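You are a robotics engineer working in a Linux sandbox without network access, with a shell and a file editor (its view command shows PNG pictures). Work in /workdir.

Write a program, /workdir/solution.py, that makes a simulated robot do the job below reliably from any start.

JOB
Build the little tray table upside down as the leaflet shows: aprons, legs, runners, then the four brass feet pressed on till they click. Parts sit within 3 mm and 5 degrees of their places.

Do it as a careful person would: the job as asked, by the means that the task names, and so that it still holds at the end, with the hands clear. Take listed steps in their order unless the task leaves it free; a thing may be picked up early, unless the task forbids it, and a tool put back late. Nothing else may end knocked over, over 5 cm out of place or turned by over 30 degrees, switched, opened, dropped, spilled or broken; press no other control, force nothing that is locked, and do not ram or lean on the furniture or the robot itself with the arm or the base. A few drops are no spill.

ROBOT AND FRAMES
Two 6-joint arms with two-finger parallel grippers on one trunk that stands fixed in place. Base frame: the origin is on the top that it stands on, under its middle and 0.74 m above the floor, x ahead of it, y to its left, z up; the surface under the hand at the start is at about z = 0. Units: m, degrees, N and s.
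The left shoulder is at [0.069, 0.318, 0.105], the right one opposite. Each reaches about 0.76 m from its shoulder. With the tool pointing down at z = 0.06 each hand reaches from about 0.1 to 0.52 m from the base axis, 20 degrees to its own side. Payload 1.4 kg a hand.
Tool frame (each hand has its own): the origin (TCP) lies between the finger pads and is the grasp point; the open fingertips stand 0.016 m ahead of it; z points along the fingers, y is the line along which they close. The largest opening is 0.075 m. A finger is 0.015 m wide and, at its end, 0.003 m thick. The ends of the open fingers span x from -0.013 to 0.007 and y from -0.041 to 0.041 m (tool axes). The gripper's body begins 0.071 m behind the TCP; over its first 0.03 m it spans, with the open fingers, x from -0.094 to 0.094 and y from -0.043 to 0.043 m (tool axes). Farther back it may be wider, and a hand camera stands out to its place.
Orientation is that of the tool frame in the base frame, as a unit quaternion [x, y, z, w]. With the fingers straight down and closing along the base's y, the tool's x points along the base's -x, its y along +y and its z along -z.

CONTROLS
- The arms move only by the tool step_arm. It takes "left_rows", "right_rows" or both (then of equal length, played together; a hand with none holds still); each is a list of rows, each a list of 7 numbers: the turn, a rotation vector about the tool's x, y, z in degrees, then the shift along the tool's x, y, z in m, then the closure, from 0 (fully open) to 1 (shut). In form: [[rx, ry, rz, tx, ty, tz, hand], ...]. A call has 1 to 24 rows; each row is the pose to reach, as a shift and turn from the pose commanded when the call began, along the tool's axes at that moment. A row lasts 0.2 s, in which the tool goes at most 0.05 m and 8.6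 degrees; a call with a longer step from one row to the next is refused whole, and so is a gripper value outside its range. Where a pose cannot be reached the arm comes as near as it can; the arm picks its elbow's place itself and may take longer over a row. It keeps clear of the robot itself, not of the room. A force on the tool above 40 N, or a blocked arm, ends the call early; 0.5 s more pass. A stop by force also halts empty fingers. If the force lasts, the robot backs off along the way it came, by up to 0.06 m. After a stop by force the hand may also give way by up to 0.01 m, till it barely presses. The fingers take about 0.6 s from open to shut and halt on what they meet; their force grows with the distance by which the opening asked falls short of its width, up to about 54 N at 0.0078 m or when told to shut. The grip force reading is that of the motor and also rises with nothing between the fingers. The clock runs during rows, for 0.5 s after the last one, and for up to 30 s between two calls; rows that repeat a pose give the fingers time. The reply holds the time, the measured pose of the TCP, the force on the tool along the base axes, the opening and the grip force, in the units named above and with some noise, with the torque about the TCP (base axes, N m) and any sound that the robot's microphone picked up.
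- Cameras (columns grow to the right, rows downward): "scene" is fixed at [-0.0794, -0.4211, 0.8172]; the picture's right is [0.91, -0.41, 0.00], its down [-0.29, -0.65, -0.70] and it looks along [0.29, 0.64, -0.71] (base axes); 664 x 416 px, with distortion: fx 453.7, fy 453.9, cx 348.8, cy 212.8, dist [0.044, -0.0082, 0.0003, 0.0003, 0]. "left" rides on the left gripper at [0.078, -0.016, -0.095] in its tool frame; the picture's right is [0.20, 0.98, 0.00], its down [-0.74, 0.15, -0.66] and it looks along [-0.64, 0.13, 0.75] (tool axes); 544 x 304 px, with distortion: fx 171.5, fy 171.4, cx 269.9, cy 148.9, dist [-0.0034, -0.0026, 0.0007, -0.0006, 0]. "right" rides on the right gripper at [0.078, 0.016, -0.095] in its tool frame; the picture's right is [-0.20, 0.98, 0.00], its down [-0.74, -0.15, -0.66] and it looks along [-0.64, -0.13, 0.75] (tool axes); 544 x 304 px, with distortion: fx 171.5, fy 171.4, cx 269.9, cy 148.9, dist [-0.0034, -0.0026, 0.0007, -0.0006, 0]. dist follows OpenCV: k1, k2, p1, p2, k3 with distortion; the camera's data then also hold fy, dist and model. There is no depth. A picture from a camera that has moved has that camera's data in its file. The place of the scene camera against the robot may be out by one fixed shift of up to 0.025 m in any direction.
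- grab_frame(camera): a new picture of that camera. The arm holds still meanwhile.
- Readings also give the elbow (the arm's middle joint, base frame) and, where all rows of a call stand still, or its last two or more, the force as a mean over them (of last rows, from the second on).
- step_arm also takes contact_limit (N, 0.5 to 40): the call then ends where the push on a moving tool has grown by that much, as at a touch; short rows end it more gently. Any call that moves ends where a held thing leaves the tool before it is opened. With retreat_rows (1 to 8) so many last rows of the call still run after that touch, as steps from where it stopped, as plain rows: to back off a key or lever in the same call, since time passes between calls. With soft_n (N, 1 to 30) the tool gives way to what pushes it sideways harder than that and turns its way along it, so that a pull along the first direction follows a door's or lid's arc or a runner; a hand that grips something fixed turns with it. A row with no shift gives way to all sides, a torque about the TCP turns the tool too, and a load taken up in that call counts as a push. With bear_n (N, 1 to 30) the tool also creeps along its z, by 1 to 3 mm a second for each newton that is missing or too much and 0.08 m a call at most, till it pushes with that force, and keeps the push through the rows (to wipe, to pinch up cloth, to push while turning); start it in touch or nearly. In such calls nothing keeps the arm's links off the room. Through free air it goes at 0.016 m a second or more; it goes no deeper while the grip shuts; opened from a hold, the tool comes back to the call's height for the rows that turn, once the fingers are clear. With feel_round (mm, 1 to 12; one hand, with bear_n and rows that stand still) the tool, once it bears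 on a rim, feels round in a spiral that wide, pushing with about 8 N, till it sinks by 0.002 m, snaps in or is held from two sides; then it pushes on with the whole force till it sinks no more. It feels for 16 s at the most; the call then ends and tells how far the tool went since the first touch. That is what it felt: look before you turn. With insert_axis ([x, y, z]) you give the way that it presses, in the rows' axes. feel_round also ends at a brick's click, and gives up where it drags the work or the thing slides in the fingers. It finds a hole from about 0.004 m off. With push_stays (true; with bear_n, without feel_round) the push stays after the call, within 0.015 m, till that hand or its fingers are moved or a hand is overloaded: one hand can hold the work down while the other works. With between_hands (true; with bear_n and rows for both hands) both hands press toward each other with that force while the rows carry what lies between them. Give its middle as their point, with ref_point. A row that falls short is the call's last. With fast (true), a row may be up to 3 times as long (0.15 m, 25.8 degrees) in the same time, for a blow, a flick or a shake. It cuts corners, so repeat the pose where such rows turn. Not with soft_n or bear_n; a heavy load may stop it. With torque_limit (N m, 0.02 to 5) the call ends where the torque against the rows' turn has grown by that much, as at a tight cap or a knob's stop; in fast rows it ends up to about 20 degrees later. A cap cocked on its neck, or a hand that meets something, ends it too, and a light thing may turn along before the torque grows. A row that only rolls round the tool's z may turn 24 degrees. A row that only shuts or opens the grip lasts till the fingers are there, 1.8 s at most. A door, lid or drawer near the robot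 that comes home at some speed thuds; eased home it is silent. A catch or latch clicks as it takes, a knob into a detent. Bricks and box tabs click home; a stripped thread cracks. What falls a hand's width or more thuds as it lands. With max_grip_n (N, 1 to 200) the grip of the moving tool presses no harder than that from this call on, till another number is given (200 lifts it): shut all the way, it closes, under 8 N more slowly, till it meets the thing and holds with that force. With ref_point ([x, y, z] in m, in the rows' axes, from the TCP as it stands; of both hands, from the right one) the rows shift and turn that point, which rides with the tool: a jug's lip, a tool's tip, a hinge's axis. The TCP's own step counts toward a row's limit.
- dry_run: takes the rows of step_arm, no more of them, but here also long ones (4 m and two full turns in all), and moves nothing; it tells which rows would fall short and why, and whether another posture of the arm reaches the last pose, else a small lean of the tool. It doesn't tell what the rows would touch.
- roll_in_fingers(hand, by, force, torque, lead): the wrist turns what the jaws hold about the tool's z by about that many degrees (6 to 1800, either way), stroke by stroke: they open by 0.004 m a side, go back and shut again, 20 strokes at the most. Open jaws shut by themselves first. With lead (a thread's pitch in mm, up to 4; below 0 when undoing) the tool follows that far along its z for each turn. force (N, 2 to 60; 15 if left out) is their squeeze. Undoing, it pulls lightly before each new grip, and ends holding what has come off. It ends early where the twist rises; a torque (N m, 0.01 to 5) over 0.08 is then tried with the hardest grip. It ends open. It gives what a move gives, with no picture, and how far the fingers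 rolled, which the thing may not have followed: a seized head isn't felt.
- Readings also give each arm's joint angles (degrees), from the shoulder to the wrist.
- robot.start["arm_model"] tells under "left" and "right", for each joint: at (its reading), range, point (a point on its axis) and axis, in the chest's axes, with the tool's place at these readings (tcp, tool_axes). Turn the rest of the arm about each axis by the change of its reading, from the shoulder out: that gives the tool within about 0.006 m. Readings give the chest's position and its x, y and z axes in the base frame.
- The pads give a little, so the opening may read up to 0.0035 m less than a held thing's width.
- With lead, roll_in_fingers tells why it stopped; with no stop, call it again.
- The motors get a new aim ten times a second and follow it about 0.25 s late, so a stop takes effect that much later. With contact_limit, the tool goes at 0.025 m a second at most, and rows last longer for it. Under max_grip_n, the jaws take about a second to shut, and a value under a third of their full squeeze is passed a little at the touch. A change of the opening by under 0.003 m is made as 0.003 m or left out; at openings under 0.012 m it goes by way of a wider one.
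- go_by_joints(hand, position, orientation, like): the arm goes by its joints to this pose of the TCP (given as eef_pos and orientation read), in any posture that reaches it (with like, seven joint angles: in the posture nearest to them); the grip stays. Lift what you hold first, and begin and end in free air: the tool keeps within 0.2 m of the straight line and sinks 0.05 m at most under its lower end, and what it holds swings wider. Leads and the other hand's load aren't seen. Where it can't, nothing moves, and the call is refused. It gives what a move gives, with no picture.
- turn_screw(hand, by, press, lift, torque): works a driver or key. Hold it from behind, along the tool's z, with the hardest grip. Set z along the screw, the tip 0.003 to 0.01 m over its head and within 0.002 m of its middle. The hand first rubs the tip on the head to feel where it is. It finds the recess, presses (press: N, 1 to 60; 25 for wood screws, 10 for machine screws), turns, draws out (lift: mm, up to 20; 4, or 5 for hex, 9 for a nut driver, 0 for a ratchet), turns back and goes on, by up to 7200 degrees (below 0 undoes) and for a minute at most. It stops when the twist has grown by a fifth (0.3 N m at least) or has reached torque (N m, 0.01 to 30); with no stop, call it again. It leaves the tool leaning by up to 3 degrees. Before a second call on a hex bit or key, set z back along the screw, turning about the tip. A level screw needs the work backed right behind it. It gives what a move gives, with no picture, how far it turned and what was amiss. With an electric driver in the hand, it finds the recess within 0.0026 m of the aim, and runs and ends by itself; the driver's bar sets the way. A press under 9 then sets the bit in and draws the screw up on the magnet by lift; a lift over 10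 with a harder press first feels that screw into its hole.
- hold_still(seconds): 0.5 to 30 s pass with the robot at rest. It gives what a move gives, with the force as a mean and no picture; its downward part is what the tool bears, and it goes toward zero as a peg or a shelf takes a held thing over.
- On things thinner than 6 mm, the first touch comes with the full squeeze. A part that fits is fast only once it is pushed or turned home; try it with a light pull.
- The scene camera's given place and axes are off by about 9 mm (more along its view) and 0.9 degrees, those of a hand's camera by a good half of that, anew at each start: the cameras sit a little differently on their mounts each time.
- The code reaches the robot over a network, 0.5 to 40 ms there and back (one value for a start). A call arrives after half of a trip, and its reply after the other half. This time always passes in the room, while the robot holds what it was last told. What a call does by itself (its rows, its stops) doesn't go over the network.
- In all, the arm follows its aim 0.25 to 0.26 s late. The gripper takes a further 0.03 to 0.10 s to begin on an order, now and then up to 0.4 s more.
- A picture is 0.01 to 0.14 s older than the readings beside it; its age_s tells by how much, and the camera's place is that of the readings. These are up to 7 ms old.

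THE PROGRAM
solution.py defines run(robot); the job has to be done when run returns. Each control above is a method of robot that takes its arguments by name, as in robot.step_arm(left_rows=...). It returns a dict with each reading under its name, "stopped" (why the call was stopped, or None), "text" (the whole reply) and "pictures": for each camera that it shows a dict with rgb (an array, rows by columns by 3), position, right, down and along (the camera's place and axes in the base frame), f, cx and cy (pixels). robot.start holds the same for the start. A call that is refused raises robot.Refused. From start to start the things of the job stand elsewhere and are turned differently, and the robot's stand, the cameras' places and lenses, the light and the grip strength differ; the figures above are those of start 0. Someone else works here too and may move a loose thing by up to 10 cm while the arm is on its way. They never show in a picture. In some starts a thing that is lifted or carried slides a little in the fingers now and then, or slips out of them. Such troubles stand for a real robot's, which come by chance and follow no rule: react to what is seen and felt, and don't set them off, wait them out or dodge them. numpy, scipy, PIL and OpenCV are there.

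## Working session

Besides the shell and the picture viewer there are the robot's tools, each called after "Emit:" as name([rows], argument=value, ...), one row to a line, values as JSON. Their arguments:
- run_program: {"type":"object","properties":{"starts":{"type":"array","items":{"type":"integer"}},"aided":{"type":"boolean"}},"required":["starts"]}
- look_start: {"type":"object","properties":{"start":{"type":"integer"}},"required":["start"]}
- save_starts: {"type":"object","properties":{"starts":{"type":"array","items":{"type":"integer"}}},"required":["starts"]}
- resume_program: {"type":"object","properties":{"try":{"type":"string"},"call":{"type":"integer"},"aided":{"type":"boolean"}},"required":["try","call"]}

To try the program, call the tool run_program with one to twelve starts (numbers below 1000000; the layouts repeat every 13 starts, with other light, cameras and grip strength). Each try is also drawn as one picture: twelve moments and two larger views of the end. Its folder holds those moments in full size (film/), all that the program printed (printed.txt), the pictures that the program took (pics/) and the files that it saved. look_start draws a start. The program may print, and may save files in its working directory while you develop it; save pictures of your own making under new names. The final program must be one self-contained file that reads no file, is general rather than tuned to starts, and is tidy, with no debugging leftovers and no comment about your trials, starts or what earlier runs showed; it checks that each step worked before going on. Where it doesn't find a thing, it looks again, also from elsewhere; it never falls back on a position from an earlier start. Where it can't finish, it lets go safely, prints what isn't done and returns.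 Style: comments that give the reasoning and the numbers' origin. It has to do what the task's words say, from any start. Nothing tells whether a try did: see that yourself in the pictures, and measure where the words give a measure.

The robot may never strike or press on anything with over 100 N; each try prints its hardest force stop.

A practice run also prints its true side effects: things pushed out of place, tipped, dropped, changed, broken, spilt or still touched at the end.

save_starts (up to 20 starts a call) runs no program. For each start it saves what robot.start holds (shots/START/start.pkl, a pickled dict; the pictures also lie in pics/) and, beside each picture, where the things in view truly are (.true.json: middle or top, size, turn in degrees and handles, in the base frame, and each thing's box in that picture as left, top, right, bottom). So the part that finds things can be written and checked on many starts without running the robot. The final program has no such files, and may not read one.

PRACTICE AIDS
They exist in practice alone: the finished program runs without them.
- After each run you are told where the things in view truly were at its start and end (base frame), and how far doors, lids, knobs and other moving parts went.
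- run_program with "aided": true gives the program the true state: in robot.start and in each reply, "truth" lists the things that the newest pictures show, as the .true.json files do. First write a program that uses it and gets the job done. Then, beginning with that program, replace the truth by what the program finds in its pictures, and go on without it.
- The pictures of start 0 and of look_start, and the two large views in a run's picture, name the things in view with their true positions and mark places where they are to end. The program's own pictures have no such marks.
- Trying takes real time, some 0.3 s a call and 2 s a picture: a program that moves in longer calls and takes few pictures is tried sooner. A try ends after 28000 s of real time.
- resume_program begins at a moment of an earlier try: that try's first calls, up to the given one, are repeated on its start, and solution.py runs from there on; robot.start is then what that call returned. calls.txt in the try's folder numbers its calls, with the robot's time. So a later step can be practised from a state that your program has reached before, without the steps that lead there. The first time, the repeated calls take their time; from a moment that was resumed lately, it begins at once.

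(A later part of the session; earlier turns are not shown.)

View /workdir/pics/a.png

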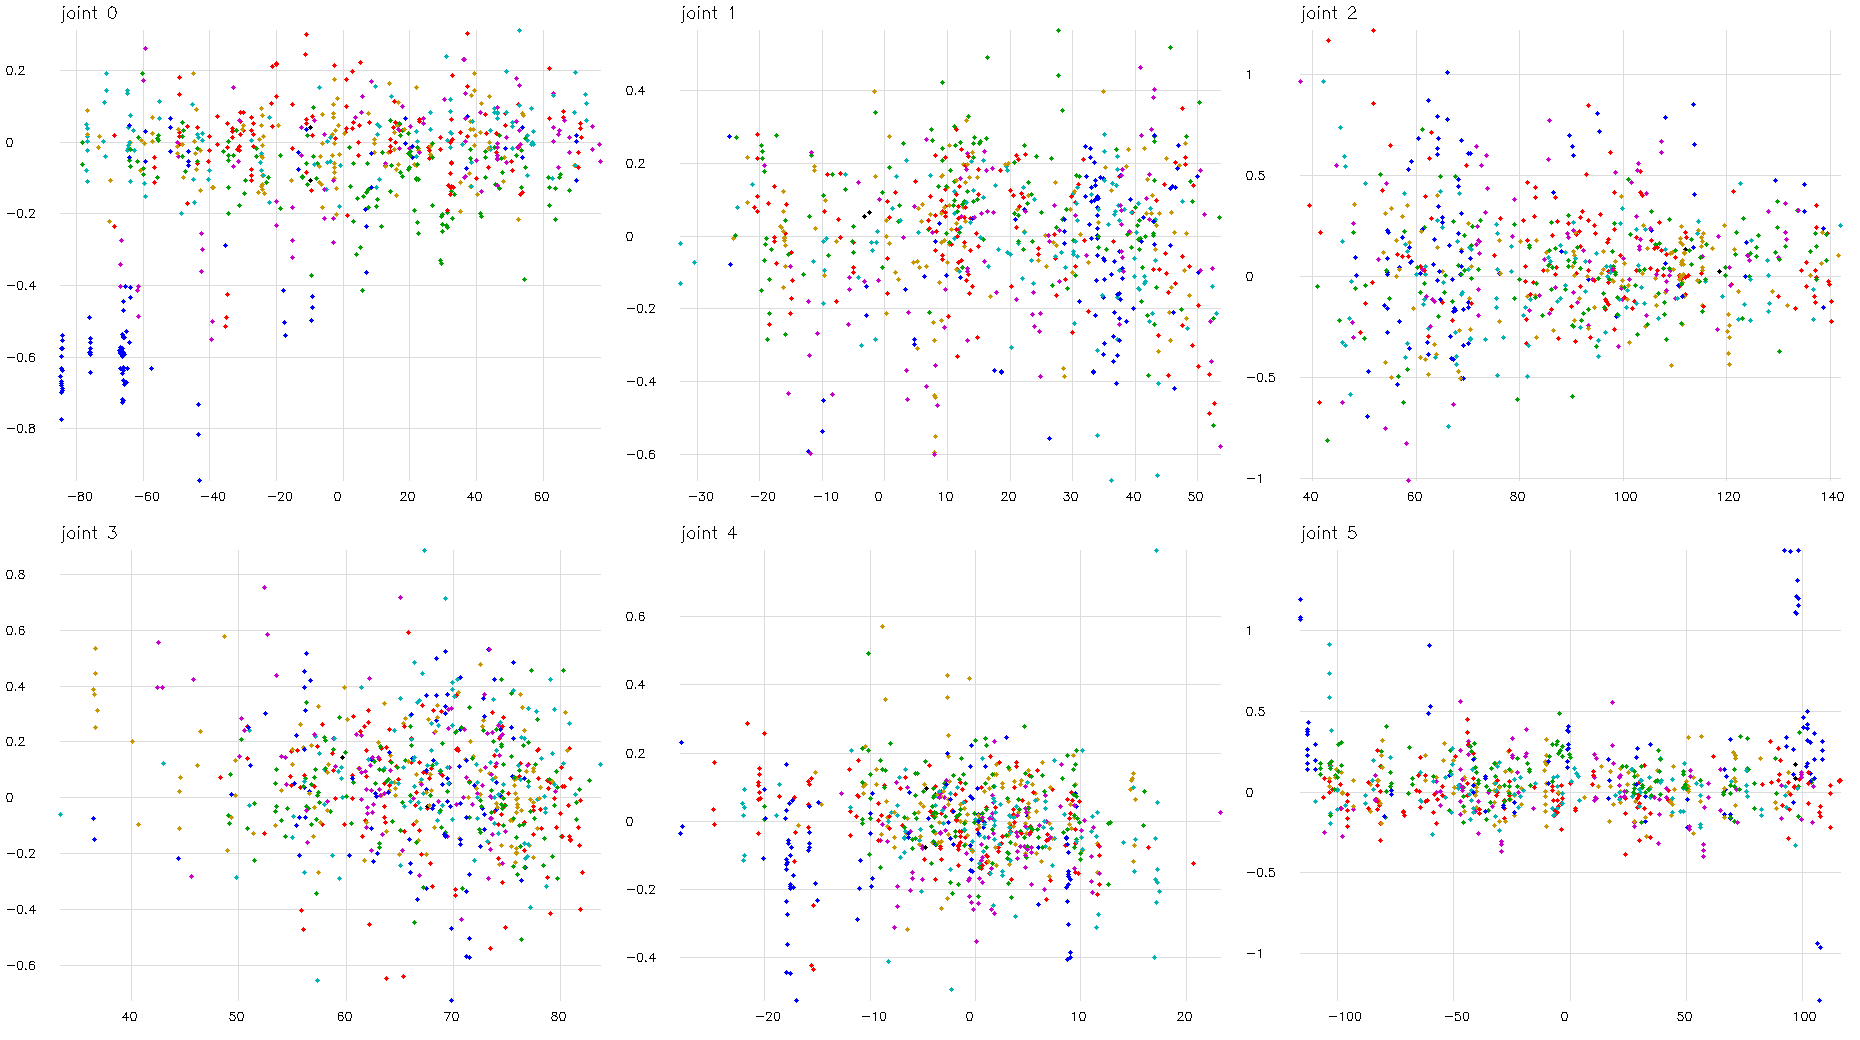

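```bash
cd /workdir && ls && ls src dev runs && wc -l src/* && cat src/a_geometry.py src/b_shapes.py
```

```text
dev
pics
runs
shots
solution.py
src
start0
dev:
L
LL
base.py
build.sh
c1.py
c2.py
c3.py
c4.py
cal.pkl
crop.py
div.py
e1.py
e2.py
e3.py
e4.py
ed.py
f1.py
f2.py
fake.py
k1.py
k2.py
k3.py
k4.py
kin0.py
l1.py
l2.py
lag.npy
legfits.pkl
lib.py
m1.py
m2.py
m3.py
m4.py
m5.py
m6.py
m7.py
meas.pkl
mont.py
multi.py
n1.py
n2.py
n3.py
n4.py
n5.py
n6.py
n7.py
p1.py
r1.py
r2.py
rec.py
s1.py
show.py
src015
sv.py
t.py
t1.py
t2.py
t3.py
t4.py
u1.py
u2.py
u3.py
u4.py
u5.py
u6.py
v015.py
v1.py
w1.py
w2.py
w3.py
w4.py
w5.py
x1.py
x2.py
x3.py
x4.py
y1.py
y2.py
y3.py
y4.py
y5.py
y6.py
z1.py
z2.py
z3.py
z4.py
z5.py

runs:
002_start2
003_start0
004_start2
005_start1
005_start10
005_start4
006_start1
007_start1
008_start13
008_start14
008_start15
008_start16
008_start17
008_start18
008_start19
008_start20
008_start21
008_start22
008_start24
009_start13
009_start14
009_start15
009_start22
010_start13
010_start22
011_start13
011_start14
011_start15
011_start18
011_start19
011_start22
012_start19
013_start13
013_start14
013_start15
013_start18
013_start19
013_start22
014_start13
014_start22
015_start26
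015_start27
015_start28
015_start29
015_start30
015_start31
015_start32
015_start33
015_start34
015_start36
015_start37
015_start38

src:
a_geometry.py
b_shapes.py
c_vision.py
d_filter.py
e_motion.py
f_finding.py
g_plan.py
h_work.py
  187 src/a_geometry.py
  209 src/b_shapes.py
  238 src/c_vision.py
  227 src/d_filter.py
  265 src/e_motion.py
  217 src/f_finding.py
   67 src/g_plan.py
  518 src/h_work.py
 1928 total
"""Build the little tray table upside down: aprons, legs, runners, feet.

The joint readings are off by up to 2 cm while the parts fit to 0.6 mm, so everything is measured
with the hand cameras.  Outline models of the parts are fitted to the pictures, and one Kalman
filter keeps the poses of the parts together with the errors of both arms.  A part is picked by
sight, measured in the fingers, lined up over its place by sight and eased in with a small wiggle.

Units: m, rad.  Poses are 4 x 4 matrices; small changes of a pose are twists (turn, shift).
"""
import contextlib
import copy
import functools
import itertools

import cv2
import numpy as np
from scipy.spatial.transform import Rotation

DEG, MM = np.pi / 180, 1e-3
X, Y, Z = 0, 1, 2
UP = np.array([0.0, 0.0, 1.0])


# ------------------------------------------------------------------------------------ geometry

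def turn(axis, angle):
    """The pose(s) turned by angle about a coordinate axis."""
    angle = np.asarray(angle, float)
    T = np.zeros(angle.shape + (4, 4)) + np.eye(4)
    i, j = (axis + 1) % 3, (axis + 2) % 3
    T[..., i, i] = T[..., j, j] = np.cos(angle)
    T[..., j, i] = np.sin(angle)
    T[..., i, j] = -np.sin(angle)
    return T


def shift(x=0.0, y=0.0, z=0.0):
    """The pose(s) shifted along the coordinate axes."""
    T = np.zeros(np.broadcast(x, y, z).shape + (4, 4)) + np.eye(4)
    T[..., 0, 3], T[..., 1, 3], T[..., 2, 3] = x, y, z
    return T


def inv(T):
    U = T.copy()
    U[..., :3, :3] = np.swapaxes(T[..., :3, :3], -1, -2)
    U[..., :3, 3:] = -U[..., :3, :3] @ T[..., :3, 3:]
    return U


def carry(T, points):
    """Points (n x 3) of a frame, as seen from outside when the frame has the pose(s) T."""
    return points @ np.swapaxes(T[..., :3, :3], -1, -2) + T[..., None, :3, 3]


def delta(twist_):
    T = shift(*twist_[3:])
    T[:3, :3] = cv2.Rodrigues(np.array(twist_[:3], float))[0]
    return T


def twist(T):
    return np.r_[cv2.Rodrigues(np.array(T[:3, :3]))[0].ravel(), T[:3, 3]]


def adjoint(T):
    """Takes a twist in the frame T to the same twist in the outer frame."""
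    A = np.zeros((6, 6))
    A[:3, :3] = A[3:, 3:] = T[:3, :3]
    A[3:, :3] = np.cross(T[:3, 3], T[:3, :3].T).T
    return A


def spread(degrees, millimetres):
    """The covariance of a twist with these standard deviations (one or three of each)."""
    return np.diag(np.r_[np.multiply(degrees, [DEG] * 3), np.multiply(millimetres, [MM] * 3)] ** 2)


def norm(v):
    return np.linalg.norm(v, axis=-1)


def unit(v):
    return v / (norm(v)[..., None] + 1e-12)


def ramp(value, low, high):
    return np.clip((value - low) / (high - low), 0, 1)


def grid(*axes):
    """All combinations of the given values, one to a row."""
    return np.stack(np.meshgrid(*axes, indexing="ij"), -1).reshape(-1, len(axes)).astype(float)


class Boxes:
    """Boxes in space, each a pose and its three half sizes."""

    def __init__(self, boxes):
        self.boxes = boxes
        self.into = inv(np.array([pose for pose, _ in boxes]).reshape(-1, 4, 4))
        self.half = np.array([half for _, half in boxes]).reshape(-1, 1, 3)

    def distance(self, points):
        """From each box (first axis) to each point; below zero inside it."""
        d = np.abs(carry(self.into, points.reshape(-1, 3))) - self.half
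        x, y, z = np.moveaxis(d, -1, 0)
        outside = np.sqrt(np.maximum(x, 0) ** 2 + np.maximum(y, 0) ** 2 + np.maximum(z, 0) ** 2)
        return (outside + np.minimum(np.maximum(np.maximum(x, y), z), 0)).reshape(len(d), *points.shape[:-1])

    def near(self, balls, reach):
        """Those of the boxes that may come within reach of these balls (centre and radius)."""
        points = balls.reshape(-1, 4)[:, :3]
        cells = np.unique(np.rint(points / 0.04).astype(np.int16).copy().view("i2,i2,i2")).view(np.int16)
        close = self.distance(cells.reshape(-1, 3) * 0.04).min(1) < reach + 0.035 + balls[..., 3].max()
        return Boxes([box for box, keep in zip(self.boxes, close) if keep])

    def hide(self, eye, points, grow):
        """Which points have a box, grown on all sides, between them and the eye."""
        start = carry(self.into, eye[None])
        way = carry(self.into, points) - start + 1e-12
        a, b = (-self.half - grow - start) / way, (self.half + grow - start) / way
        enter, leave = np.minimum(a, b).max(-1), np.maximum(a, b).min(-1)
        return ((enter < leave) & (enter < 1) & (leave > 0)).any(0)


# ---------------------------------------------------------------------------------- kinematics
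# The six joints are counted alike for both arms: swing, shoulder, elbow, wrist pitch, wrist roll
# and spin.  Link lengths and ranges are those of robot.start["arm_model"].

SIDES = {"left": 1, "right": -1}
UPPER_ARM, FOREARM, WRIST = 0.264, (0.245, 0.06), 0.074
FINGERS_DOWN = turn(Y, np.pi)
FLANGE_TO_TOOL = FINGERS_DOWN @ shift(0.044, 0, 0.1663)
LINKS = [np.eye(4), shift(0.02), shift(z=UPPER_ARM) @ turn(Y, -np.pi / 2),
         shift(FOREARM[0], 0, FOREARM[1]) @ turn(Y, -np.pi / 2), shift(z=-WRIST), np.eye(4)]
JOINT_AXES = [Z, Y, Y, Y, X, Z]
# The ranges, cut down to where the arm is neither stretched nor folded nor pointing backward.
LOWEST = np.array([-115, -55, 37, -86, -70, -116]) * DEG
HIGHEST = np.array([115, 85, 165, 86, 70, 116]) * DEG


def arm_base(side):
    return shift(0.06, 0.3 * SIDES[side], 0.105)


def chain(base, q):
    """The frames of the six joints and of the tool for joint angles q (... x 6)."""
    frames, T = [], base
    for k in range(6):
        T = T @ LINKS[k] @ turn(JOINT_AXES[k], q[..., k])
        frames.append(T)
    return frames + [T @ FLANGE_TO_TOOL]


def solve(base, tool):
    """The joint angles for tool pose(s), elbow up.  Out of reach they are out of range."""
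    flange = inv(base) @ tool @ inv(FLANGE_TO_TOOL)
    x, y, z = np.moveaxis(flange[..., :3, 3], -1, 0)
    swing = np.arctan2(y, x)
    R = turn(Z, -swing) @ flange
    pitch = np.arctan2(R[..., 0, 2], R[..., 2, 2])
    roll = np.arcsin(np.clip(-R[..., 1, 2], -1, 1))
    spin = np.arctan2(R[..., 1, 0], R[..., 1, 1])
    out, up = np.hypot(x, y) - 0.02 + WRIST * np.sin(pitch), z + WRIST * np.cos(pitch)
    d, a, b = np.hypot(out, up), UPPER_ARM, np.hypot(*FOREARM)
    shoulder = np.arctan2(out, up) - np.arccos(np.clip((d * d + a * a - b * b) / (2 * a * d), -1, 1))
    elbow = np.arccos(np.clip((d * d - a * a - b * b) / (2 * a * b), -1, 1)) + np.arctan2(FOREARM[1], FOREARM[0])
    return np.stack([swing, shoulder, elbow, pitch + np.pi - shoulder - elbow, roll, spin], -1)


def joint_twists(frames):
    """The twist (in the base frame, 6 x 6, a column each) that one radian of each joint gives."""
    axes = np.array([T[:3, axis] for T, axis in zip(frames, JOINT_AXES)])
    points = np.array([T[:3, 3] for T in frames[:6]])
    return np.vstack([axes.T, np.cross(points, axes).T])


def weight_torques(frames):
    """What the arm's weight does to each joint (N m); the masses are rough, only the form counts."""
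    twists, torques = joint_twists(frames), np.zeros(6)
    for link, kg, point in ((1, 1.3, (0, 0, 0.13)), (2, 1.4, (0.16, 0, 0.04)), (5, 1.0, (0, 0, -0.046))):
        x, y, _ = carry(frames[link], np.array([point]))[0]
        torques[:link + 1] -= 9.81 * kg * (twists[0] * y - twists[1] * x + twists[5])[:link + 1]
    return torques


# -------------------------------------------------------------------------------------- shapes
# All sizes were measured from close pictures of the parts.  A part's origin is the middle of its
# underside, x runs along it (for a leg, along its slot) and z is up as it will sit in the table.

DARK_WOOD, LIGHT_WOOD, BRASS, BAMBOO, PAPER, SHADE = range(6)
# How log(red, green, blue) changes on stepping over an edge, out of each of these.
STEP_OFF = np.array([(-0.5, 0.9, 0), (0, -1, 1), (0, -1, 1), (0, -1, 1), (0.5, 0, -1), (0.6, 0.4, 0)])
ANY_CHANGE = (0, 0, 0)


class Shape:
    """A thing's edges as sample points (for fitting) and its bulk as boxes (for hiding and hitting)."""

    def __init__(self, name, tint, step=3 * MM):
        self.name, self.tint, self.colour, self.step = name, tint, STEP_OFF[tint], step
        self.boxes, self.cores = [], []      # cores lie inside it and hide its own far edges
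        self.sharp = np.zeros((0, 5, 3))     # point, direction, the two faces' normals, colour rule
        self.smooth = np.zeros((0, 2))       # radius and height on a round shaft along z

    def box(self, half_x, half_y, low, high):
        self.boxes.append((shift(z=(low + high) / 2), (half_x, half_y, (high - low) / 2)))

    def edge(self, a, b, face, other_face, colour=None):
        """A straight edge between two faces.  With a colour rule of its own it is a hollow's rim."""
        a, b = np.array(a, float), np.array(b, float)
        count = max(1, int(norm(b - a) / self.step))
        rule = ANY_CHANGE if colour is None else colour
        rows = [[a + (b - a) * (k + 0.5) / count, unit(b - a), face, other_face, rule] for k in range(count)]
        self.sharp = np.concatenate([self.sharp, rows])

    def loop(self, corners, height, face, hollow=False):
        """The level edges round a polygon that is listed counterclockwise."""
        corners = [np.array([x, y, height]) for x, y in corners]
        for a, b in zip(corners, corners[1:] + corners[:1]):
            wall = np.cross(unit(b - a), UP)
            self.edge(a, b, face * UP, wall, STEP_OFF[SHADE] if hollow else None)

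    def ring(self, radius, height, face, x=0.0, count=16, hollow=False):
        # The sides of a polygon drawn round the circle touch it at their middles.
        angles = np.arange(count) * 2 * np.pi / count
        radius /= np.cos(np.pi / count)
        self.loop(list(zip(x + radius * np.cos(angles), radius * np.sin(angles))), height, face, hollow)

    def posts(self, half_x, half_y, low, high):
        for sx, sy in grid((1, -1), (1, -1)):
            self.edge((sx * half_x, sy * half_y, low), (sx * half_x, sy * half_y, high), (sx, 0, 0), (0, sy, 0))

    def edges(self, eye):
        """Points, directions, outward normals, colour rules and trust of the edges that face the eye."""
        point, along, face, other, rule = np.moveaxis(self.sharp, 1, 0)
        sight = unit(eye - point)
        a, b = (sight * face).sum(1), (sight * other).sum(1)
        rim = rule.any(1)
        front, back = np.maximum(a, b), np.minimum(a, b)
        # A face seen almost edge-on is too thin for its inner edge to be told from the outer one,
        # and it mirrors the bench, so that the outer one is doubtful too.
        seen = np.where(rim, a > 0.15, (front > 0) & ((back <= 0) | (back > 0.1)))
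        trust = np.where(~rim & (front < 0.12), 0.2, 1)[seen]
        outward = np.where(rim[:, None], other, face + other)
        rule = np.where((~rim & (back <= 0))[:, None], self.colour, rule)
        found = [np.stack([point, along, outward, rule], 1)[seen]]
        radius, height = self.smooth.T
        off_axis = np.hypot(eye[X], eye[Y])
        if len(radius) and off_axis > 3 * radius.max():
            for side in (1, -1):
                angle = np.arctan2(eye[Y], eye[X]) + side * np.arccos(radius / off_axis)
                out = np.c_[np.cos(angle), np.sin(angle), 0 * angle]
                found.append(np.stack([out * radius[:, None] + UP * height[:, None],
                                       0 * out + UP, out, 0 * out + self.colour], 1))
        found = np.concatenate(found)
        return *np.moveaxis(found, 1, 0), np.r_[trust, np.ones(len(found) - len(trust))]


def rectangle(half_x, half_y, x=0.0, y=0.0):
    return [(x + half_x, y - half_y), (x + half_x, y + half_y), (x - half_x, y + half_y), (x - half_x, y - half_y)]


TOP_HEIGHT, GROOVE_DEPTH = 0.018, 0.007
APRON_HEIGHT, LEG_SHOULDER, LEG_HEIGHT, RUNNER_HEIGHT, FOOT_HEIGHT = 0.032, 0.096, 0.117, 0.012, 0.013
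LEG_X, LEG_Y, SHORT_APRON_X = 0.082, 0.066, 0.108       # the places in the top's frame


def top_shape():
    shape = Shape("top", DARK_WOOD)
    shape.box(0.13, 0.095, 0, TOP_HEIGHT)
    half = [(0.13, -0.08), (0.13, 0.08), (0.115, 0.095), (-0.115, 0.095)]
    outline = half + [(-x, -y) for x, y in half]
    shape.loop(outline, TOP_HEIGHT, 1)
    groove, pocket = 0.0046, 0.0117
    near, far = LEG_X - pocket, LEG_X + pocket
    half = [(near, -groove), (near, -pocket), (far, -pocket), (far, -groove), (0.1006, -groove)]
    half += [(x, -y) for x, y in half[::-1]]
    for side in (1, -1):
        shape.loop([(s * x, s * y + side * LEG_Y) for s in (1, -1) for x, y in half], TOP_HEIGHT, 1, hollow=True)
        shape.loop(rectangle(groove, 0.0586, x=side * SHORT_APRON_X), TOP_HEIGHT, 1, hollow=True)
    return shape


def apron_shape(name, half_length, scallop):
    """A board whose upper edge has three scallops of that length between two flat ends."""
    shape, half = Shape(name, LIGHT_WOOD, 2.5 * MM), 0.004
    shape.box(half_length, half, 0, APRON_HEIGHT)
    shape.loop(rectangle(half_length, half), 0, -1)
    shape.posts(half_length, half, 0, APRON_HEIGHT)
    x = np.arange(0.5, 15.1) / 10
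    profile = np.c_[x * scallop, 0.028 - np.where(x < 0.5, 0.006, 0.004) * np.abs(np.cos(np.pi * x))]
    profile = np.r_[profile, [(1.5 * scallop + 0.002, APRON_HEIGHT), (half_length, APRON_HEIGHT)]]
    for end in (1, -1):
        for (xa, za), (xb, zb) in zip(profile, profile[1:]):
            for side in (1, -1):
                shape.edge((end * xa, side * half, za), (end * xb, side * half, zb),
                           unit(np.array([end * (za - zb), 0, xb - xa])), (0, side, 0))
        for x, face in ((half_length, (end, 0, 0)), (profile[-2, 0], (-0.9 * end, 0, 0.45))):
            shape.edge((end * x, -half, APRON_HEIGHT), (end * x, half, APRON_HEIGHT), UP, face)
        shape.cores.append((shift(end * (half_length + profile[-2, 0]) / 2, 0, 0.016),
                            ((half_length - profile[-2, 0]) / 2 - MM, half - MM / 2, 0.015)))
    return shape


def leg_shape():
    shape, half, slot, block = Shape("leg", DARK_WOOD, 2.5 * MM), 0.011, 0.0046, 0.043
    shape.box(half, half, 0, block)
    shape.box(0.009, 0.009, block, LEG_SHOULDER)
    shape.box(0.005, 0.005, LEG_SHOULDER, LEG_HEIGHT)
    shape.cores = [(shift(z=z) @ turn(Z, angle), (r, r, h)) for angle in np.array([0, 30, 60]) * DEG
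                   for z, r, h in ((0.069, 0.006, 0.026), (0.105, 0.003, 0.0105))]
    shape.posts(half, half, 0, block)
    shape.loop(rectangle(half, half), block, 1)
    for side in (1, -1):
        shape.edge((-half, side * half, 0), (half, side * half, 0), -UP, (0, side, 0))
        for end in (1, -1):
            x, y = end * half, side * slot
            shape.edge((x, y, 0), (x, side * half, 0), -UP, (end, 0, 0))
            shape.edge((x, y, 0), (x, y, 0.032), (end, 0, 0), (0, -side, 0))
    shape.ring(0.009, LEG_SHOULDER, 1)
    shape.ring(0.0042, LEG_HEIGHT - 0.0006, 1, count=10)        # the middle of the peg's chamfer
    shape.smooth = np.array([(0.009, z * MM) for z in (50, 53, 56, 59, 69, 72, 75, 78, 88, 91, 93)]
                            + [(0.0048, z * MM) for z in range(99, 115, 2)])
    return shape


def runner_shape():
    shape = Shape("runner", LIGHT_WOOD)
    shape.box(0.088, 0.012, 0, RUNNER_HEIGHT)
    shape.posts(0.088, 0.012, 0, RUNNER_HEIGHT)
    for height, face in ((0, -1), (RUNNER_HEIGHT, 1)):
        shape.loop(rectangle(0.088, 0.012), height, face)
        for end in (1, -1):
            shape.ring(0.0058, height, face, x=end * LEG_Y, count=20, hollow=True)
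    return shape


def foot_shape():
    shape = Shape("foot", BRASS)
    shape.box(0.009, 0.009, 0, FOOT_HEIGHT)
    shape.ring(0.009, 0, -1, count=24)
    shape.ring(0.0086, FOOT_HEIGHT - 0.0004, 1, count=24)       # the middle of the rounded edge
    shape.smooth = np.array([(0.009, z * MM) for z in (1.5, 3.5, 5.5, 7.5, 9.5)])
    return shape


def leaflet_shape():
    """A tent of card whose faces lean by 20 degrees.  The origin is 3 cm behind the foot of its front."""
    shape = Shape("leaflet", PAPER, 10 * MM)
    shape.box(0.21, 0.03, 0, MM)
    front = shift(y=-0.03) @ turn(X, -20 * DEG)
    shape.boxes += [(front @ shift(0, 0.04, 0.141), (0.21, 0.04, 0.141)), (shift(y=0.12), (0.21, 0.1, 0.14))]
    corners = carry(front, np.array([(-0.21, 0, 0.282), (-0.21, 0, 0), (0.21, 0, 0), (0.21, 0, 0.282)]))
    for a, b in zip(corners, corners[1:]):
        shape.edge(a, b, -front[:3, Y], front[:3, Y] + 0.01 * np.cross(front[:3, Y], unit(b - a)))
    return shape


def basket_shape():
    """The basket with its heap of cloth, which is only in the way."""
    shape = Shape("basket", BAMBOO)
    shape.box(0.125, 0.125, 0, 0.035)
    shape.box(0.09, 0.09, 0, 0.07)
    return shape


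def fingers_shape(width):
    """The outline of the open fingers as the hand's own camera sees it, in the tool frame."""
    shape = Shape("fingers", SHADE)
    outer = [(5.8, 3.05, 14.8), (5.9, 7.7, -11.6), (5.8, 21.3, -43.9)]
    inner = [(2.0, 0.1, 16.1), (-5.6, 0.2, 16.0), (-18.4, 0.1, 1.5), (-55.9, 2.7, -39.5)]
    for side, (line, out) in itertools.product((1, -1), ((outer, 1), (inner, -1))):
        line = (np.array(line) * MM + (0, width / 2, 0)) * (1, side, 1)
        for a, b in zip(line, line[1:]):
            shape.edge(a, b, (1, 0, 0), (0, side * out, 0), STEP_OFF[SHADE])
    return shape


def gripper_hulls(width):
    """Convex pieces that together cover the gripper in its camera's picture."""
    tip = [(6, 0, 16), (6, 3, 16), (-6, 0, 16), (-6, 3, 16)]
    knee = [(6, 0, -12), (6, 8, -12), (-31, 0, -12)]
    root = [(6, 0, -48), (6, 24, -48), (6, 24, -69), (6, 0, -69), (-83, 2, -69)]
    hulls = [grid((-0.09, 0.007), (-0.05, 0.05), (-0.0605, -0.11))]
    for side, piece in itertools.product((1, -1), (tip + knee, knee + root)):
        hulls.append((np.array(piece) * MM + (0, width / 2, 0)) * (1, side, 1))
    return hulls


TOP, LEG, RUNNER, FOOT = top_shape(), leg_shape(), runner_shape(), foot_shape()
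LEAFLET, BASKET = leaflet_shape(), basket_shape()
LONG_APRON, SHORT_APRON = apron_shape("long apron", 0.1, 0.0427), apron_shape("short apron", 0.058, 0.028)
```

```bash
cd /workdir && cat src/c_vision.py
```

```text
# ------------------------------------------------------------------------------ fitting outlines

EDGE_STEP = 0.08        # a step in log colour that is as likely an edge as grain
EDGE_ERROR = 0.6        # px; well above the scatter of single points, since neighbours err alike


def chroma(rgb):
    """Log of red over green, of green over blue, and of green."""
    log = np.log(rgb + 8)
    return np.stack([log[..., 0] - log[..., 1], log[..., 1] - log[..., 2], log[..., 1]], -1)


class View:
    """A hand camera's picture, with the joint angles and the opening at which it was taken."""

    def __init__(self, picture, arm, width):
        self.arm, self.width = arm, width
        self.lens = (picture["f"], picture["fy"], picture["cx"], picture["cy"], *picture["dist"][:4])
        self.q = solve(arm_base(arm.side), camera_pose(picture) @ inv(arm.nominal_mount))
        self.rgb = cv2.GaussianBlur(np.asarray(picture["rgb"], np.float32), (0, 0), 0.6)
        self.open = np.zeros(self.rgb.shape[:2], np.uint8)
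        self.open[2:-2, 2:-2] = 1

    def mask_gripper(self):
        covered = np.zeros_like(self.open)
        for hull in gripper_hulls(self.width):
            pixels = self.project(carry(inv(self.arm.mount()), hull))
            cv2.fillConvexPoly(covered, cv2.convexHull(np.rint(pixels).astype(np.int32)), 1)
        self.open[cv2.dilate(covered, np.ones((5, 5))) > 0] = 0

    def project(self, points):
        f, fy, cx, cy, k1, k2, p1, p2 = self.lens
        depth = np.maximum(points[..., 2], 1e-3)
        x, y = points[..., 0] / depth, points[..., 1] / depth
        r = np.minimum(x * x + y * y, 4)
        radial = 1 + k1 * r + k2 * r * r
        return np.stack([f * (x * radial + 2 * p1 * x * y + p2 * (r + 2 * x * x)) + cx,
                         fy * (y * radial + p1 * (r + 2 * y * y) + 2 * p2 * x * y) + cy], -1)

    def shows(self, pixels):
        rows, columns = self.open.shape
        return self.open[np.clip(pixels[..., 1] + 0.5, 0, rows - 1).astype(int),
                         np.clip(pixels[..., 0] + 0.5, 0, columns - 1).astype(int)] > 0

    def colours(self, pixels):
        return cv2.remap(self.rgb, pixels.astype(np.float32), None, cv2.INTER_LINEAR,
                         borderMode=cv2.BORDER_REPLICATE)

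    def tints(self):
        """How much each pixel looks like dark wood, light wood, brass, bamboo and paper, from 0 to 1.

        Colours are taken relative to the bench, which cancels the camera's cast.  As (u, v) these
        five then measure about (0.32, 0.1), (0.15, 0.27), (0.13, 0.6), (0.04, 0.22) and (-0.12, -0.22).
        """
        u, v, light = np.moveaxis(chroma(self.rgb) - self.arm.bench_colour, -1, 0)
        red = ramp(u - 0.6 * v, 0.06, 0.18)
        return np.stack([red * ramp(v, -0.3, -0.15),
                         ramp(u + 0.6 * v, 0.08, 0.22) * ramp(u - 0.3 * v, 0, 0.04) * (1 - red),
                         ramp(v - 1.7 * u, 0.1, 0.3) * ramp(v, 0.2, 0.45),
                         ramp(v - 1.7 * u, 0.05, 0.12) * ramp(v, 0.08, 0.16),
                         ramp(-v, 0.08, 0.18) * ramp(-u, 0, 0.06) * ramp(light, -0.3, 0)], -1).astype(np.float32)


def camera_pose(picture):
    u, _, v = np.linalg.svd(np.array([picture["right"], picture["down"], picture["along"]]).T)
    T = shift(*picture["position"])
    T[:3, :3] = u @ v
    return T


class Outline:
    """A shape's edge points as they fall in a view when it has the pose T in the camera's frame."""

    def __init__(self, view, shape, T, hiders):
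        eye = inv(T)[:3, 3]
        point, along, outward, rule, trust = shape.edges(eye)
        seen = carry(T, point)
        pixel = view.project(seen)
        keep = (seen[:, 2] > 0.02) & view.shows(pixel) & ~hiders.hide(np.zeros(3), seen, 1.8 * MM)
        keep &= ~Boxes(shape.cores).hide(eye, point, 0)
        point, along, outward, seen = point[keep], along[keep], outward[keep], seen[keep]
        self.view, self.pixel, self.rule, self.trust = view, pixel[keep], rule[keep], trust[keep]
        rate = np.stack([view.project(seen + T[:3, k] * 1e-5) - self.pixel for k in range(3)], -1) * 1e5
        normal = unit(np.einsum("nij,nj->ni", rate, along))[:, ::-1] * (1, -1)
        slope = np.einsum("ni,nij->nj", normal, rate)
        sign = np.where((slope * outward).sum(1) < 0, -1, 1)[:, None]
        self.normal = normal * sign
        self.jacobian = np.c_[np.cross(point, slope), slope] * sign     # px outward for a twist

    def __len__(self):
        return len(self.pixel)

    def scan(self, reach):
        """Across each point: offsets in half pixels, colours there, edge strength, and what is in sight."""
        offsets = np.arange(-reach - 1, reach + 1.01, 0.5)
        pixels = self.pixel[:, None] + self.normal[:, None] * offsets[:, None]
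        aside = self.normal[:, None, ::-1] * (1, -1)
        colour = sum(self.view.colours(pixels + k * aside) for k in (-1, 0, 1)) / 3
        log = np.log(colour + 8)
        step = log[:, 4:] - log[:, :-4]
        # An edge that isn't of the expected colour still counts a little: glare hides colours.
        ruled = self.rule.any(1)[:, None]
        strength = np.maximum(np.einsum("nsk,nk->ns", step, self.rule), norm(step) * np.where(ruled, 0.1, 0.3))
        return offsets[2:-2], colour, strength, self.view.shows(pixels[:, 2:-2])

    def nearest_edges(self, reach):
        """The offset to the best edge within reach of each point, to a fraction of a pixel, and its weight."""
        offsets, colour, strength, _ = self.scan(reach + 1)
        # Blur is symmetric in light, not in grey levels; the power 1.5 leaves the least bias.
        light = colour ** 1.5
        slope = norm(light[:, 3:-1] - light[:, 1:-3])
        strength = strength * peaks(slope)
        best = np.clip((strength * np.exp(-(offsets / reach) ** 2)).argmax(1), 1, len(offsets) - 2)
        rows = np.arange(len(self))
        before, at, after = (slope[rows, best + k] for k in (-1, 0, 1))
        between = np.clip((before - after) / (2 * (before - 2 * at + after) - 1e-9), -0.6, 0.6)
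        return offsets[best] + 0.5 * between, belief(strength[rows, best])


def peaks(values):
    found = np.zeros(values.shape, bool)
    found[:, 1:-1] = (values[:, 1:-1] >= values[:, 2:]) & (values[:, 1:-1] > values[:, :-2])
    return found


def belief(strength):
    return strength ** 2 / (strength ** 2 + EDGE_STEP ** 2)


def search(outline, expected, cov, rng):
    """The twist that lays most of the outline on edges, by hill climbing from many draws of the prior."""
    J, information = outline.jacobian, np.linalg.inv(cov)
    reach = int(np.clip(3 * np.sqrt(np.median(((J @ cov) * J).sum(1))) + 3, 4, 45))
    offsets, _, strength, in_sight = outline.scan(reach)
    strength = strength * peaks(strength) * in_sight
    best = np.argsort(-strength, 1)[:, :8]
    weight, place = belief(np.take_along_axis(strength, best, 1)) * outline.trust[:, None], offsets[best]
    draws = expected + rng.standard_normal((160, 6)) @ np.linalg.cholesky(cov).T
    draws[0] = 0
    products, rows = (J[:, :, None] * J[:, None]).reshape(-1, 36), np.arange(len(J))
    for blur in [b for b in (4, 2, 1) if b <= reach / 2]:
        pull = weight[:, None] * np.exp(-0.5 * ((offsets[:, None] - place[:, None]) / blur) ** 2)
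        goal, pull = np.take_along_axis(place, pull.argmax(2), 1), pull.max(2)
        pull[:, [0, -1]] = 0
        for step in range(5):
            at = np.clip(np.rint((draws @ J.T + reach) * 2), 0, 4 * reach).astype(int)
            w = pull[rows, at] * 0.3 / blur ** 2
            if step < 4:
                pulled = (w * goal[rows, at]) @ J + information @ expected
                draws = np.linalg.solve((w @ products).reshape(-1, 6, 6) + information, pulled[..., None])[..., 0]
        off = draws - expected
        score = 0.3 * (pull[rows, at] + 0.3 * ~in_sight[rows, at]).sum(1) - 0.5 * ((off @ information) * off).sum(1)
        draws = draws[np.argsort(-score)[:len(draws) // 2]]
    return draws[0]


class Fit:
    """A shape fitted to a view, starting from the pose expected in the camera's frame and its covariance."""

    FEWEST_POINTS = 12

    def __init__(self, view, shape, expected, cov, hiders):
        self.pose, self.points, self.quality, self.surprise, self.merit = expected, 0, 0.0, 0.0, 0.0
        cov = cov + spread(0.01, 0.01)
        rng, information = np.random.default_rng(0), np.linalg.inv(cov)
        for reach in (None, None, None, 2, 2, 1.5):
            outline = Outline(view, shape, self.pose, hiders)
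            if len(outline) < self.FEWEST_POINTS:
                return
            J, back = outline.jacobian, twist(inv(self.pose) @ expected)
            if reach is None:
                if np.median(((J @ cov) * J).sum(1)) > 0.5 ** 2:
                    self.pose = self.pose @ delta(search(outline, back, cov, rng))
                continue
            offset, weight = outline.nearest_edges(reach)
            x = np.zeros(6)
            for tolerance in (0.6 * reach, 0.4 * reach, 0.5, 0.4):
                w = weight * outline.trust / (1 + ((offset - J @ x) / tolerance) ** 2) ** 2 / EDGE_ERROR ** 2
                self.information = (J.T * w) @ J
                x = np.linalg.solve(self.information + information, (J.T * w) @ offset + information @ back)
            self.pose = self.pose @ delta(x)
        self.outline, self.support = outline, weight * (np.abs(offset - J @ x) < 0.8)
        # Edges within a thing show only where the light happens to set them off, so they count less.
        self.points = len(outline)
        self.quality = np.average(self.support, weights=np.where(outline.rule.any(1), 1, 0.25) * outline.trust)
        self.change = twist(inv(expected) @ self.pose)
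        self.surprise = np.sqrt(self.change @ information @ self.change)
        self.merit = self.quality - 0.005 * self.surprise ** 2


class Snapshot:
    """The creases of a held part as its camera saw them, to tell later whether it has slid in the pads.

    Fitting its outline anew wouldn't do, since edges in the background can pass for its own.
    """

    # Twists in the pads' frame: turns about the line of closing, shifts across, and mostly downward.
    SLIDES = grid((0,), range(-10, 11), (0,), range(-2, 3), (0,), np.arange(-12, 3.1, 0.5)) * np.repeat([DEG, MM], 3)
    ODDNESS = 0.01 * ((SLIDES / (1, 2.5 * DEG, 1, 0.8 * MM, 1, 4 * MM)) ** 2).sum(1)

    def __init__(self, view, part, pads):
        into = inv(view.arm.mount())
        eye, points = inv(into @ part.local)[:3, 3], []
        for (centre, half), axis in itertools.product(part.shape.boxes, (X, Y, Z)):
            ticks = [np.arange(0.4 * MM - h, h, 0.7 * MM) for h in half]
            ticks[axis] = [np.copysign(half[axis], eye[axis] - centre[axis, 3])]
            points.append(carry(centre, grid(*ticks)))
        points = np.vstack(points)
        points = carry(inv(pads) @ part.local, points[~Boxes(part.shape.boxes).hide(eye, points, -0.1 * MM)])
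        pixels = view.project(carry(into @ pads, points))
        chosen = np.unique(np.rint(pixels), axis=0, return_index=True)[1]
        chosen = chosen[view.shows(pixels[chosen])]
        chosen = chosen[::1 + len(chosen) // 1500]
        self.pixels, self.pads = pixels[chosen], pads
        self.rates = [view.project(carry(into @ pads @ delta(step), points[chosen])) - self.pixels
                      for step in np.eye(6) * 1e-4]
        self.pattern = self.creases(view, self.pixels[None])[0]

    @staticmethod
    def creases(view, pixels):
        """A slide moves the part up or down in the picture, so only steps that way count."""
        edges = belief(norm(cv2.Sobel(np.log(view.rgb + 8), -1, 0, 1)) / 4)
        found = cv2.remap(edges - cv2.GaussianBlur(edges, (0, 0), 2.5), np.float32(pixels), None, cv2.INTER_LINEAR)
        found *= view.shows(pixels)
        return unit(found - found.mean(1, keepdims=True))

    def slide(self, view):
        """The part's move in the tool frame, or None.  Other light alone makes a slide match up to 0.1 better."""
        pixels = np.float32(self.pixels) + np.tensordot(np.float32(self.SLIDES * 1e4), np.float32(self.rates), 1)
        match = self.creases(view, pixels) @ self.pattern
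        best, still = (match - self.ODDNESS).argmax(), self.ODDNESS.argmin()
        note("slide", match[still], match[best], self.SLIDES[best] * SC)
        if match[best] > max(match[still] + 0.13, 0.33):
            return self.pads @ delta(self.SLIDES[best]) @ inv(self.pads)
        return None
```

```bash
cd /workdir && cat src/d_filter.py
```

```text
# ---------------------------------------------------------------------------------- the filter

class Filter:
    """One Kalman filter over everything.  Each owner keeps its own mean and a block of the covariance."""

    def __init__(self):
        self.cov, self.owners = np.zeros((0, 0)), []

    def join(self, owner, cov):
        start, count = len(self.cov), len(cov)
        self.cov = np.pad(self.cov, (0, count))
        owner.block = slice(start, start + count)
        self.cov[owner.block, owner.block] = cov
        self.owners.append(owner)

    def leave(self, owner):
        start, count = owner.block.start, owner.block.stop - owner.block.start
        self.cov = np.delete(np.delete(self.cov, owner.block, 0), owner.block, 1)
        self.owners.remove(owner)
        for other in self.owners:
            if other.block.start > start:
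                other.block = slice(other.block.start - count, other.block.stop - count)

    def recast(self, owner, J, cov):
        """The owner's error becomes J times the present state, and a new part of this covariance."""
        self.cov[owner.block] = J @ self.cov
        self.cov[:, owner.block] = self.cov @ J.T
        self.loosen(owner, cov)

    def loosen(self, owner, cov):
        self.cov[owner.block, owner.block] += cov

    def rows(self, *blocks):
        """A Jacobian over the whole state from (owner, its columns) pairs."""
        J = np.zeros((6, len(self.cov)))
        for owner, columns in blocks:
            J[:, owner.block] += columns
        return J

    def update(self, J, expected_cov, change, information):
        """Take in a fit that moved by change from a prior of expected_cov and added this information."""
        gain = self.cov @ J.T
        step = gain @ np.linalg.solve(expected_cov, change)
        self.cov -= gain @ np.linalg.solve(np.eye(6) + information @ expected_cov, information) @ gain.T
        self.cov = (self.cov + self.cov.T) / 2
        for owner in self.owners:
            owner.correct(step[owner.block])


class Thing:
    """Something with a pose: on the bench (no parent), set in the top, or in a hand."""

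    def __init__(self, shape, pose, parent=None):
        self.shape, self.local, self.parent = shape, pose, parent

    def correct(self, step):
        self.local = self.local @ delta(step)

    @property
    def pose(self):
        return self.local if self.parent is None else self.parent.pose @ self.local

    def boxes(self, frame=np.eye(4)):
        pose = frame @ self.pose
        return [(pose @ centre, half) for centre, half in self.shape.boxes]


class ArmModel:
    """Where an arm truly is, given its readings.

    Its errors are: offsets of the joints, the stand of its base, the camera's seat on the gripper,
    bending under its weight, and play in the gears, which changes with every move.  Their likely
    sizes were measured on this kind of arm, with its camera against things of known place.
    """

    OFFSET, STAND, SEAT, BEND, PLAY = (slice(6 * k, 6 * k + 6) for k in range(5))
    PLAY_SIZE = np.array([0.11, 0.03, 0.03, 0.04, 0.05, 0.09]) * DEG

    def __init__(self, side, nominal_mount):
        self.side, self.nominal_mount, self.bench_colour = side, nominal_mount, None
        self.errors = np.zeros(30)
        self.errors[self.STAND][Y] = -0.85 * DEG
        self.errors[self.BEND] = np.array([0, 0.03, 0.05, 0.65, 0.9, 0]) * DEG      # for each N m
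        self.q = self.seen_at = np.zeros(6)

    def prior(self):
        return np.diag(np.r_[(np.array([0.6, 0.6, 0.6, 2.5, 1.7, 2.2]) * DEG) ** 2,
                             np.diag(spread(0.35, (11, 3.5, 2.5))), np.diag(spread(0.4, 4.5)),
                             (np.array([0, 0.05, 0.05, 0.3, 0.4, 0]) * DEG) ** 2, self.PLAY_SIZE ** 2])

    def correct(self, step):
        self.errors = self.errors + step

    def base(self):
        return arm_base(self.side) @ delta(self.errors[self.STAND])

    def mount(self):
        return delta(self.errors[self.SEAT]) @ self.nominal_mount

    def misreading(self, q):
        """True joint angles less the read ones."""
        torques = weight_torques(chain(arm_base(self.side), q))
        return self.errors[self.OFFSET] + self.errors[self.BEND] * torques + self.errors[self.PLAY]

    def tool(self, q):
        return chain(self.base(), q + self.misreading(q))[-1]

    @property
    def pose(self):
        return self.tool(self.q)

    def joints_for(self, tool):
        """The readings at which the tool truly has this pose."""
        true = solve(self.base(), tool)
        return true - self.misreading(true - self.errors[self.OFFSET])

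    def camera(self, q):
        """The camera's pose and the twists (base frame) that the arm's errors give it."""
        frames = chain(self.base(), q + self.misreading(q))
        joints = joint_twists(frames)
        columns = np.hstack([joints, adjoint(self.base()), adjoint(frames[-1]),
                             joints * weight_torques(frames), joints])
        return frames[-1] @ self.mount(), columns


class Scene:
    """The arms and the things, and how a picture corrects them."""

    # No picture is trusted beyond this: lenses and models have errors of their own.
    FLOOR = spread(0.03, 0.05)

    def __init__(self, arms):
        self.filter, self.arms, self.things = Filter(), arms, []
        for arm in arms:
            self.filter.join(arm, arm.prior())

    def add(self, shape, pose, cov, parent=None):
        thing = Thing(shape, pose, parent)
        self.filter.join(thing, cov)
        self.things.append(thing)
        return thing

    def remove(self, thing):
        self.filter.leave(thing)
        self.things.remove(thing)

    @contextlib.contextmanager
    def tentatively(self):
        """Whatever is added or believed in here is forgotten afterward."""
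        items = [self, self.filter, *self.filter.owners]
        saved = [{name: copy.copy(value) for name, value in vars(item).items()
                  if isinstance(value, (list, np.ndarray))} for item in items]
        yield
        for item, state in zip(items, saved):
            vars(item).update(state)

    def attach(self, thing, parent, kept=np.eye(6), cov=0.0):
        """Hand a thing over to another parent.  Of its error there, kept stays and cov is added."""
        J = self.rows(thing, 1) + self.rows(parent, -1)
        J = kept @ adjoint(inv(thing.pose)) @ J
        thing.local, thing.parent = inv(parent.pose) @ thing.pose if parent else thing.pose, parent
        self.filter.recast(thing, J, cov)

    def rows(self, owner, sign):
        """The twist (base frame) that the filter's errors give to a thing or to an arm's tool."""
        if owner is None:
            return 0.0
        if isinstance(owner, Thing):
            return self.filter.rows((owner, sign * adjoint(owner.pose))) + self.rows(owner.parent, sign)
        columns = owner.camera(owner.q)[1]
        columns[:, owner.SEAT] = 0
        return self.filter.rows((owner, sign * columns))

    def begin(self, view):
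        """Before a new view: the play is partly forgotten, the more so the farther the arm has moved."""
        arm, cov = view.arm, self.filter.cov
        kept = 0.8 * np.exp(-np.abs(view.q - arm.seen_at).max() / (10 * DEG))
        play = np.arange(arm.block.start, arm.block.stop)[arm.PLAY]
        cov[play] *= kept
        cov[:, play] *= kept
        cov[play, play] += (1 - kept ** 2) * arm.PLAY_SIZE ** 2
        arm.errors[arm.PLAY] *= kept
        arm.seen_at = view.q

    def expect(self, view, thing):
        """The thing's pose in the camera's frame and its Jacobian over the filter's state."""
        arm = view.arm
        blocks = [(thing, np.eye(6))] if thing in self.things else []
        if thing.parent is arm:
            columns = np.zeros((6, len(arm.errors)))
            columns[:, arm.SEAT] = -adjoint(inv(thing.local))
            return inv(arm.mount()) @ thing.local, self.filter.rows(*blocks, (arm, columns))
        camera, columns = arm.camera(view.q)
        if isinstance(thing.parent, Thing):
            blocks.append((thing.parent, adjoint(inv(thing.local))))
        return inv(camera) @ thing.pose, self.filter.rows(*blocks, (arm, -adjoint(inv(thing.pose)) @ columns))

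    def hiders(self, view, thing):
        into = inv(view.arm.camera(view.q)[0])
        return Boxes([box for other in self.things if other is not thing for box in other.boxes(into)])

    def fit(self, view, thing, extra=0.0):
        """Fit without believing it yet; extra is the covariance of a move that the thing may have made."""
        expected, J = self.expect(view, thing)
        cov = J @ self.filter.cov @ J.T + self.FLOOR + extra
        fit = Fit(view, thing.shape, expected, cov, self.hiders(view, thing))
        fit.thing, fit.rows, fit.cov, fit.extra = thing, J, cov, extra
        return fit

    def believe(self, fit):
        if np.any(fit.extra):
            self.filter.loosen(fit.thing, fit.extra)
        self.filter.update(fit.rows, fit.cov, fit.change, fit.information)

    def observe(self, view, thing, move=None, quality=0.4):
        """Fit the thing and believe the fit if it is good.  A move is assumed only if it fits clearly better."""
        fit = self.fit(view, thing)
        if move is not None and fit.merit < 0.85:
            moved = self.fit(view, thing, move)
            if moved.merit > fit.merit + 0.1:
                fit = moved
        fit.good = fit.quality >= quality and fit.surprise < 6
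        if fit.good:
            self.believe(fit)
        return fit
```

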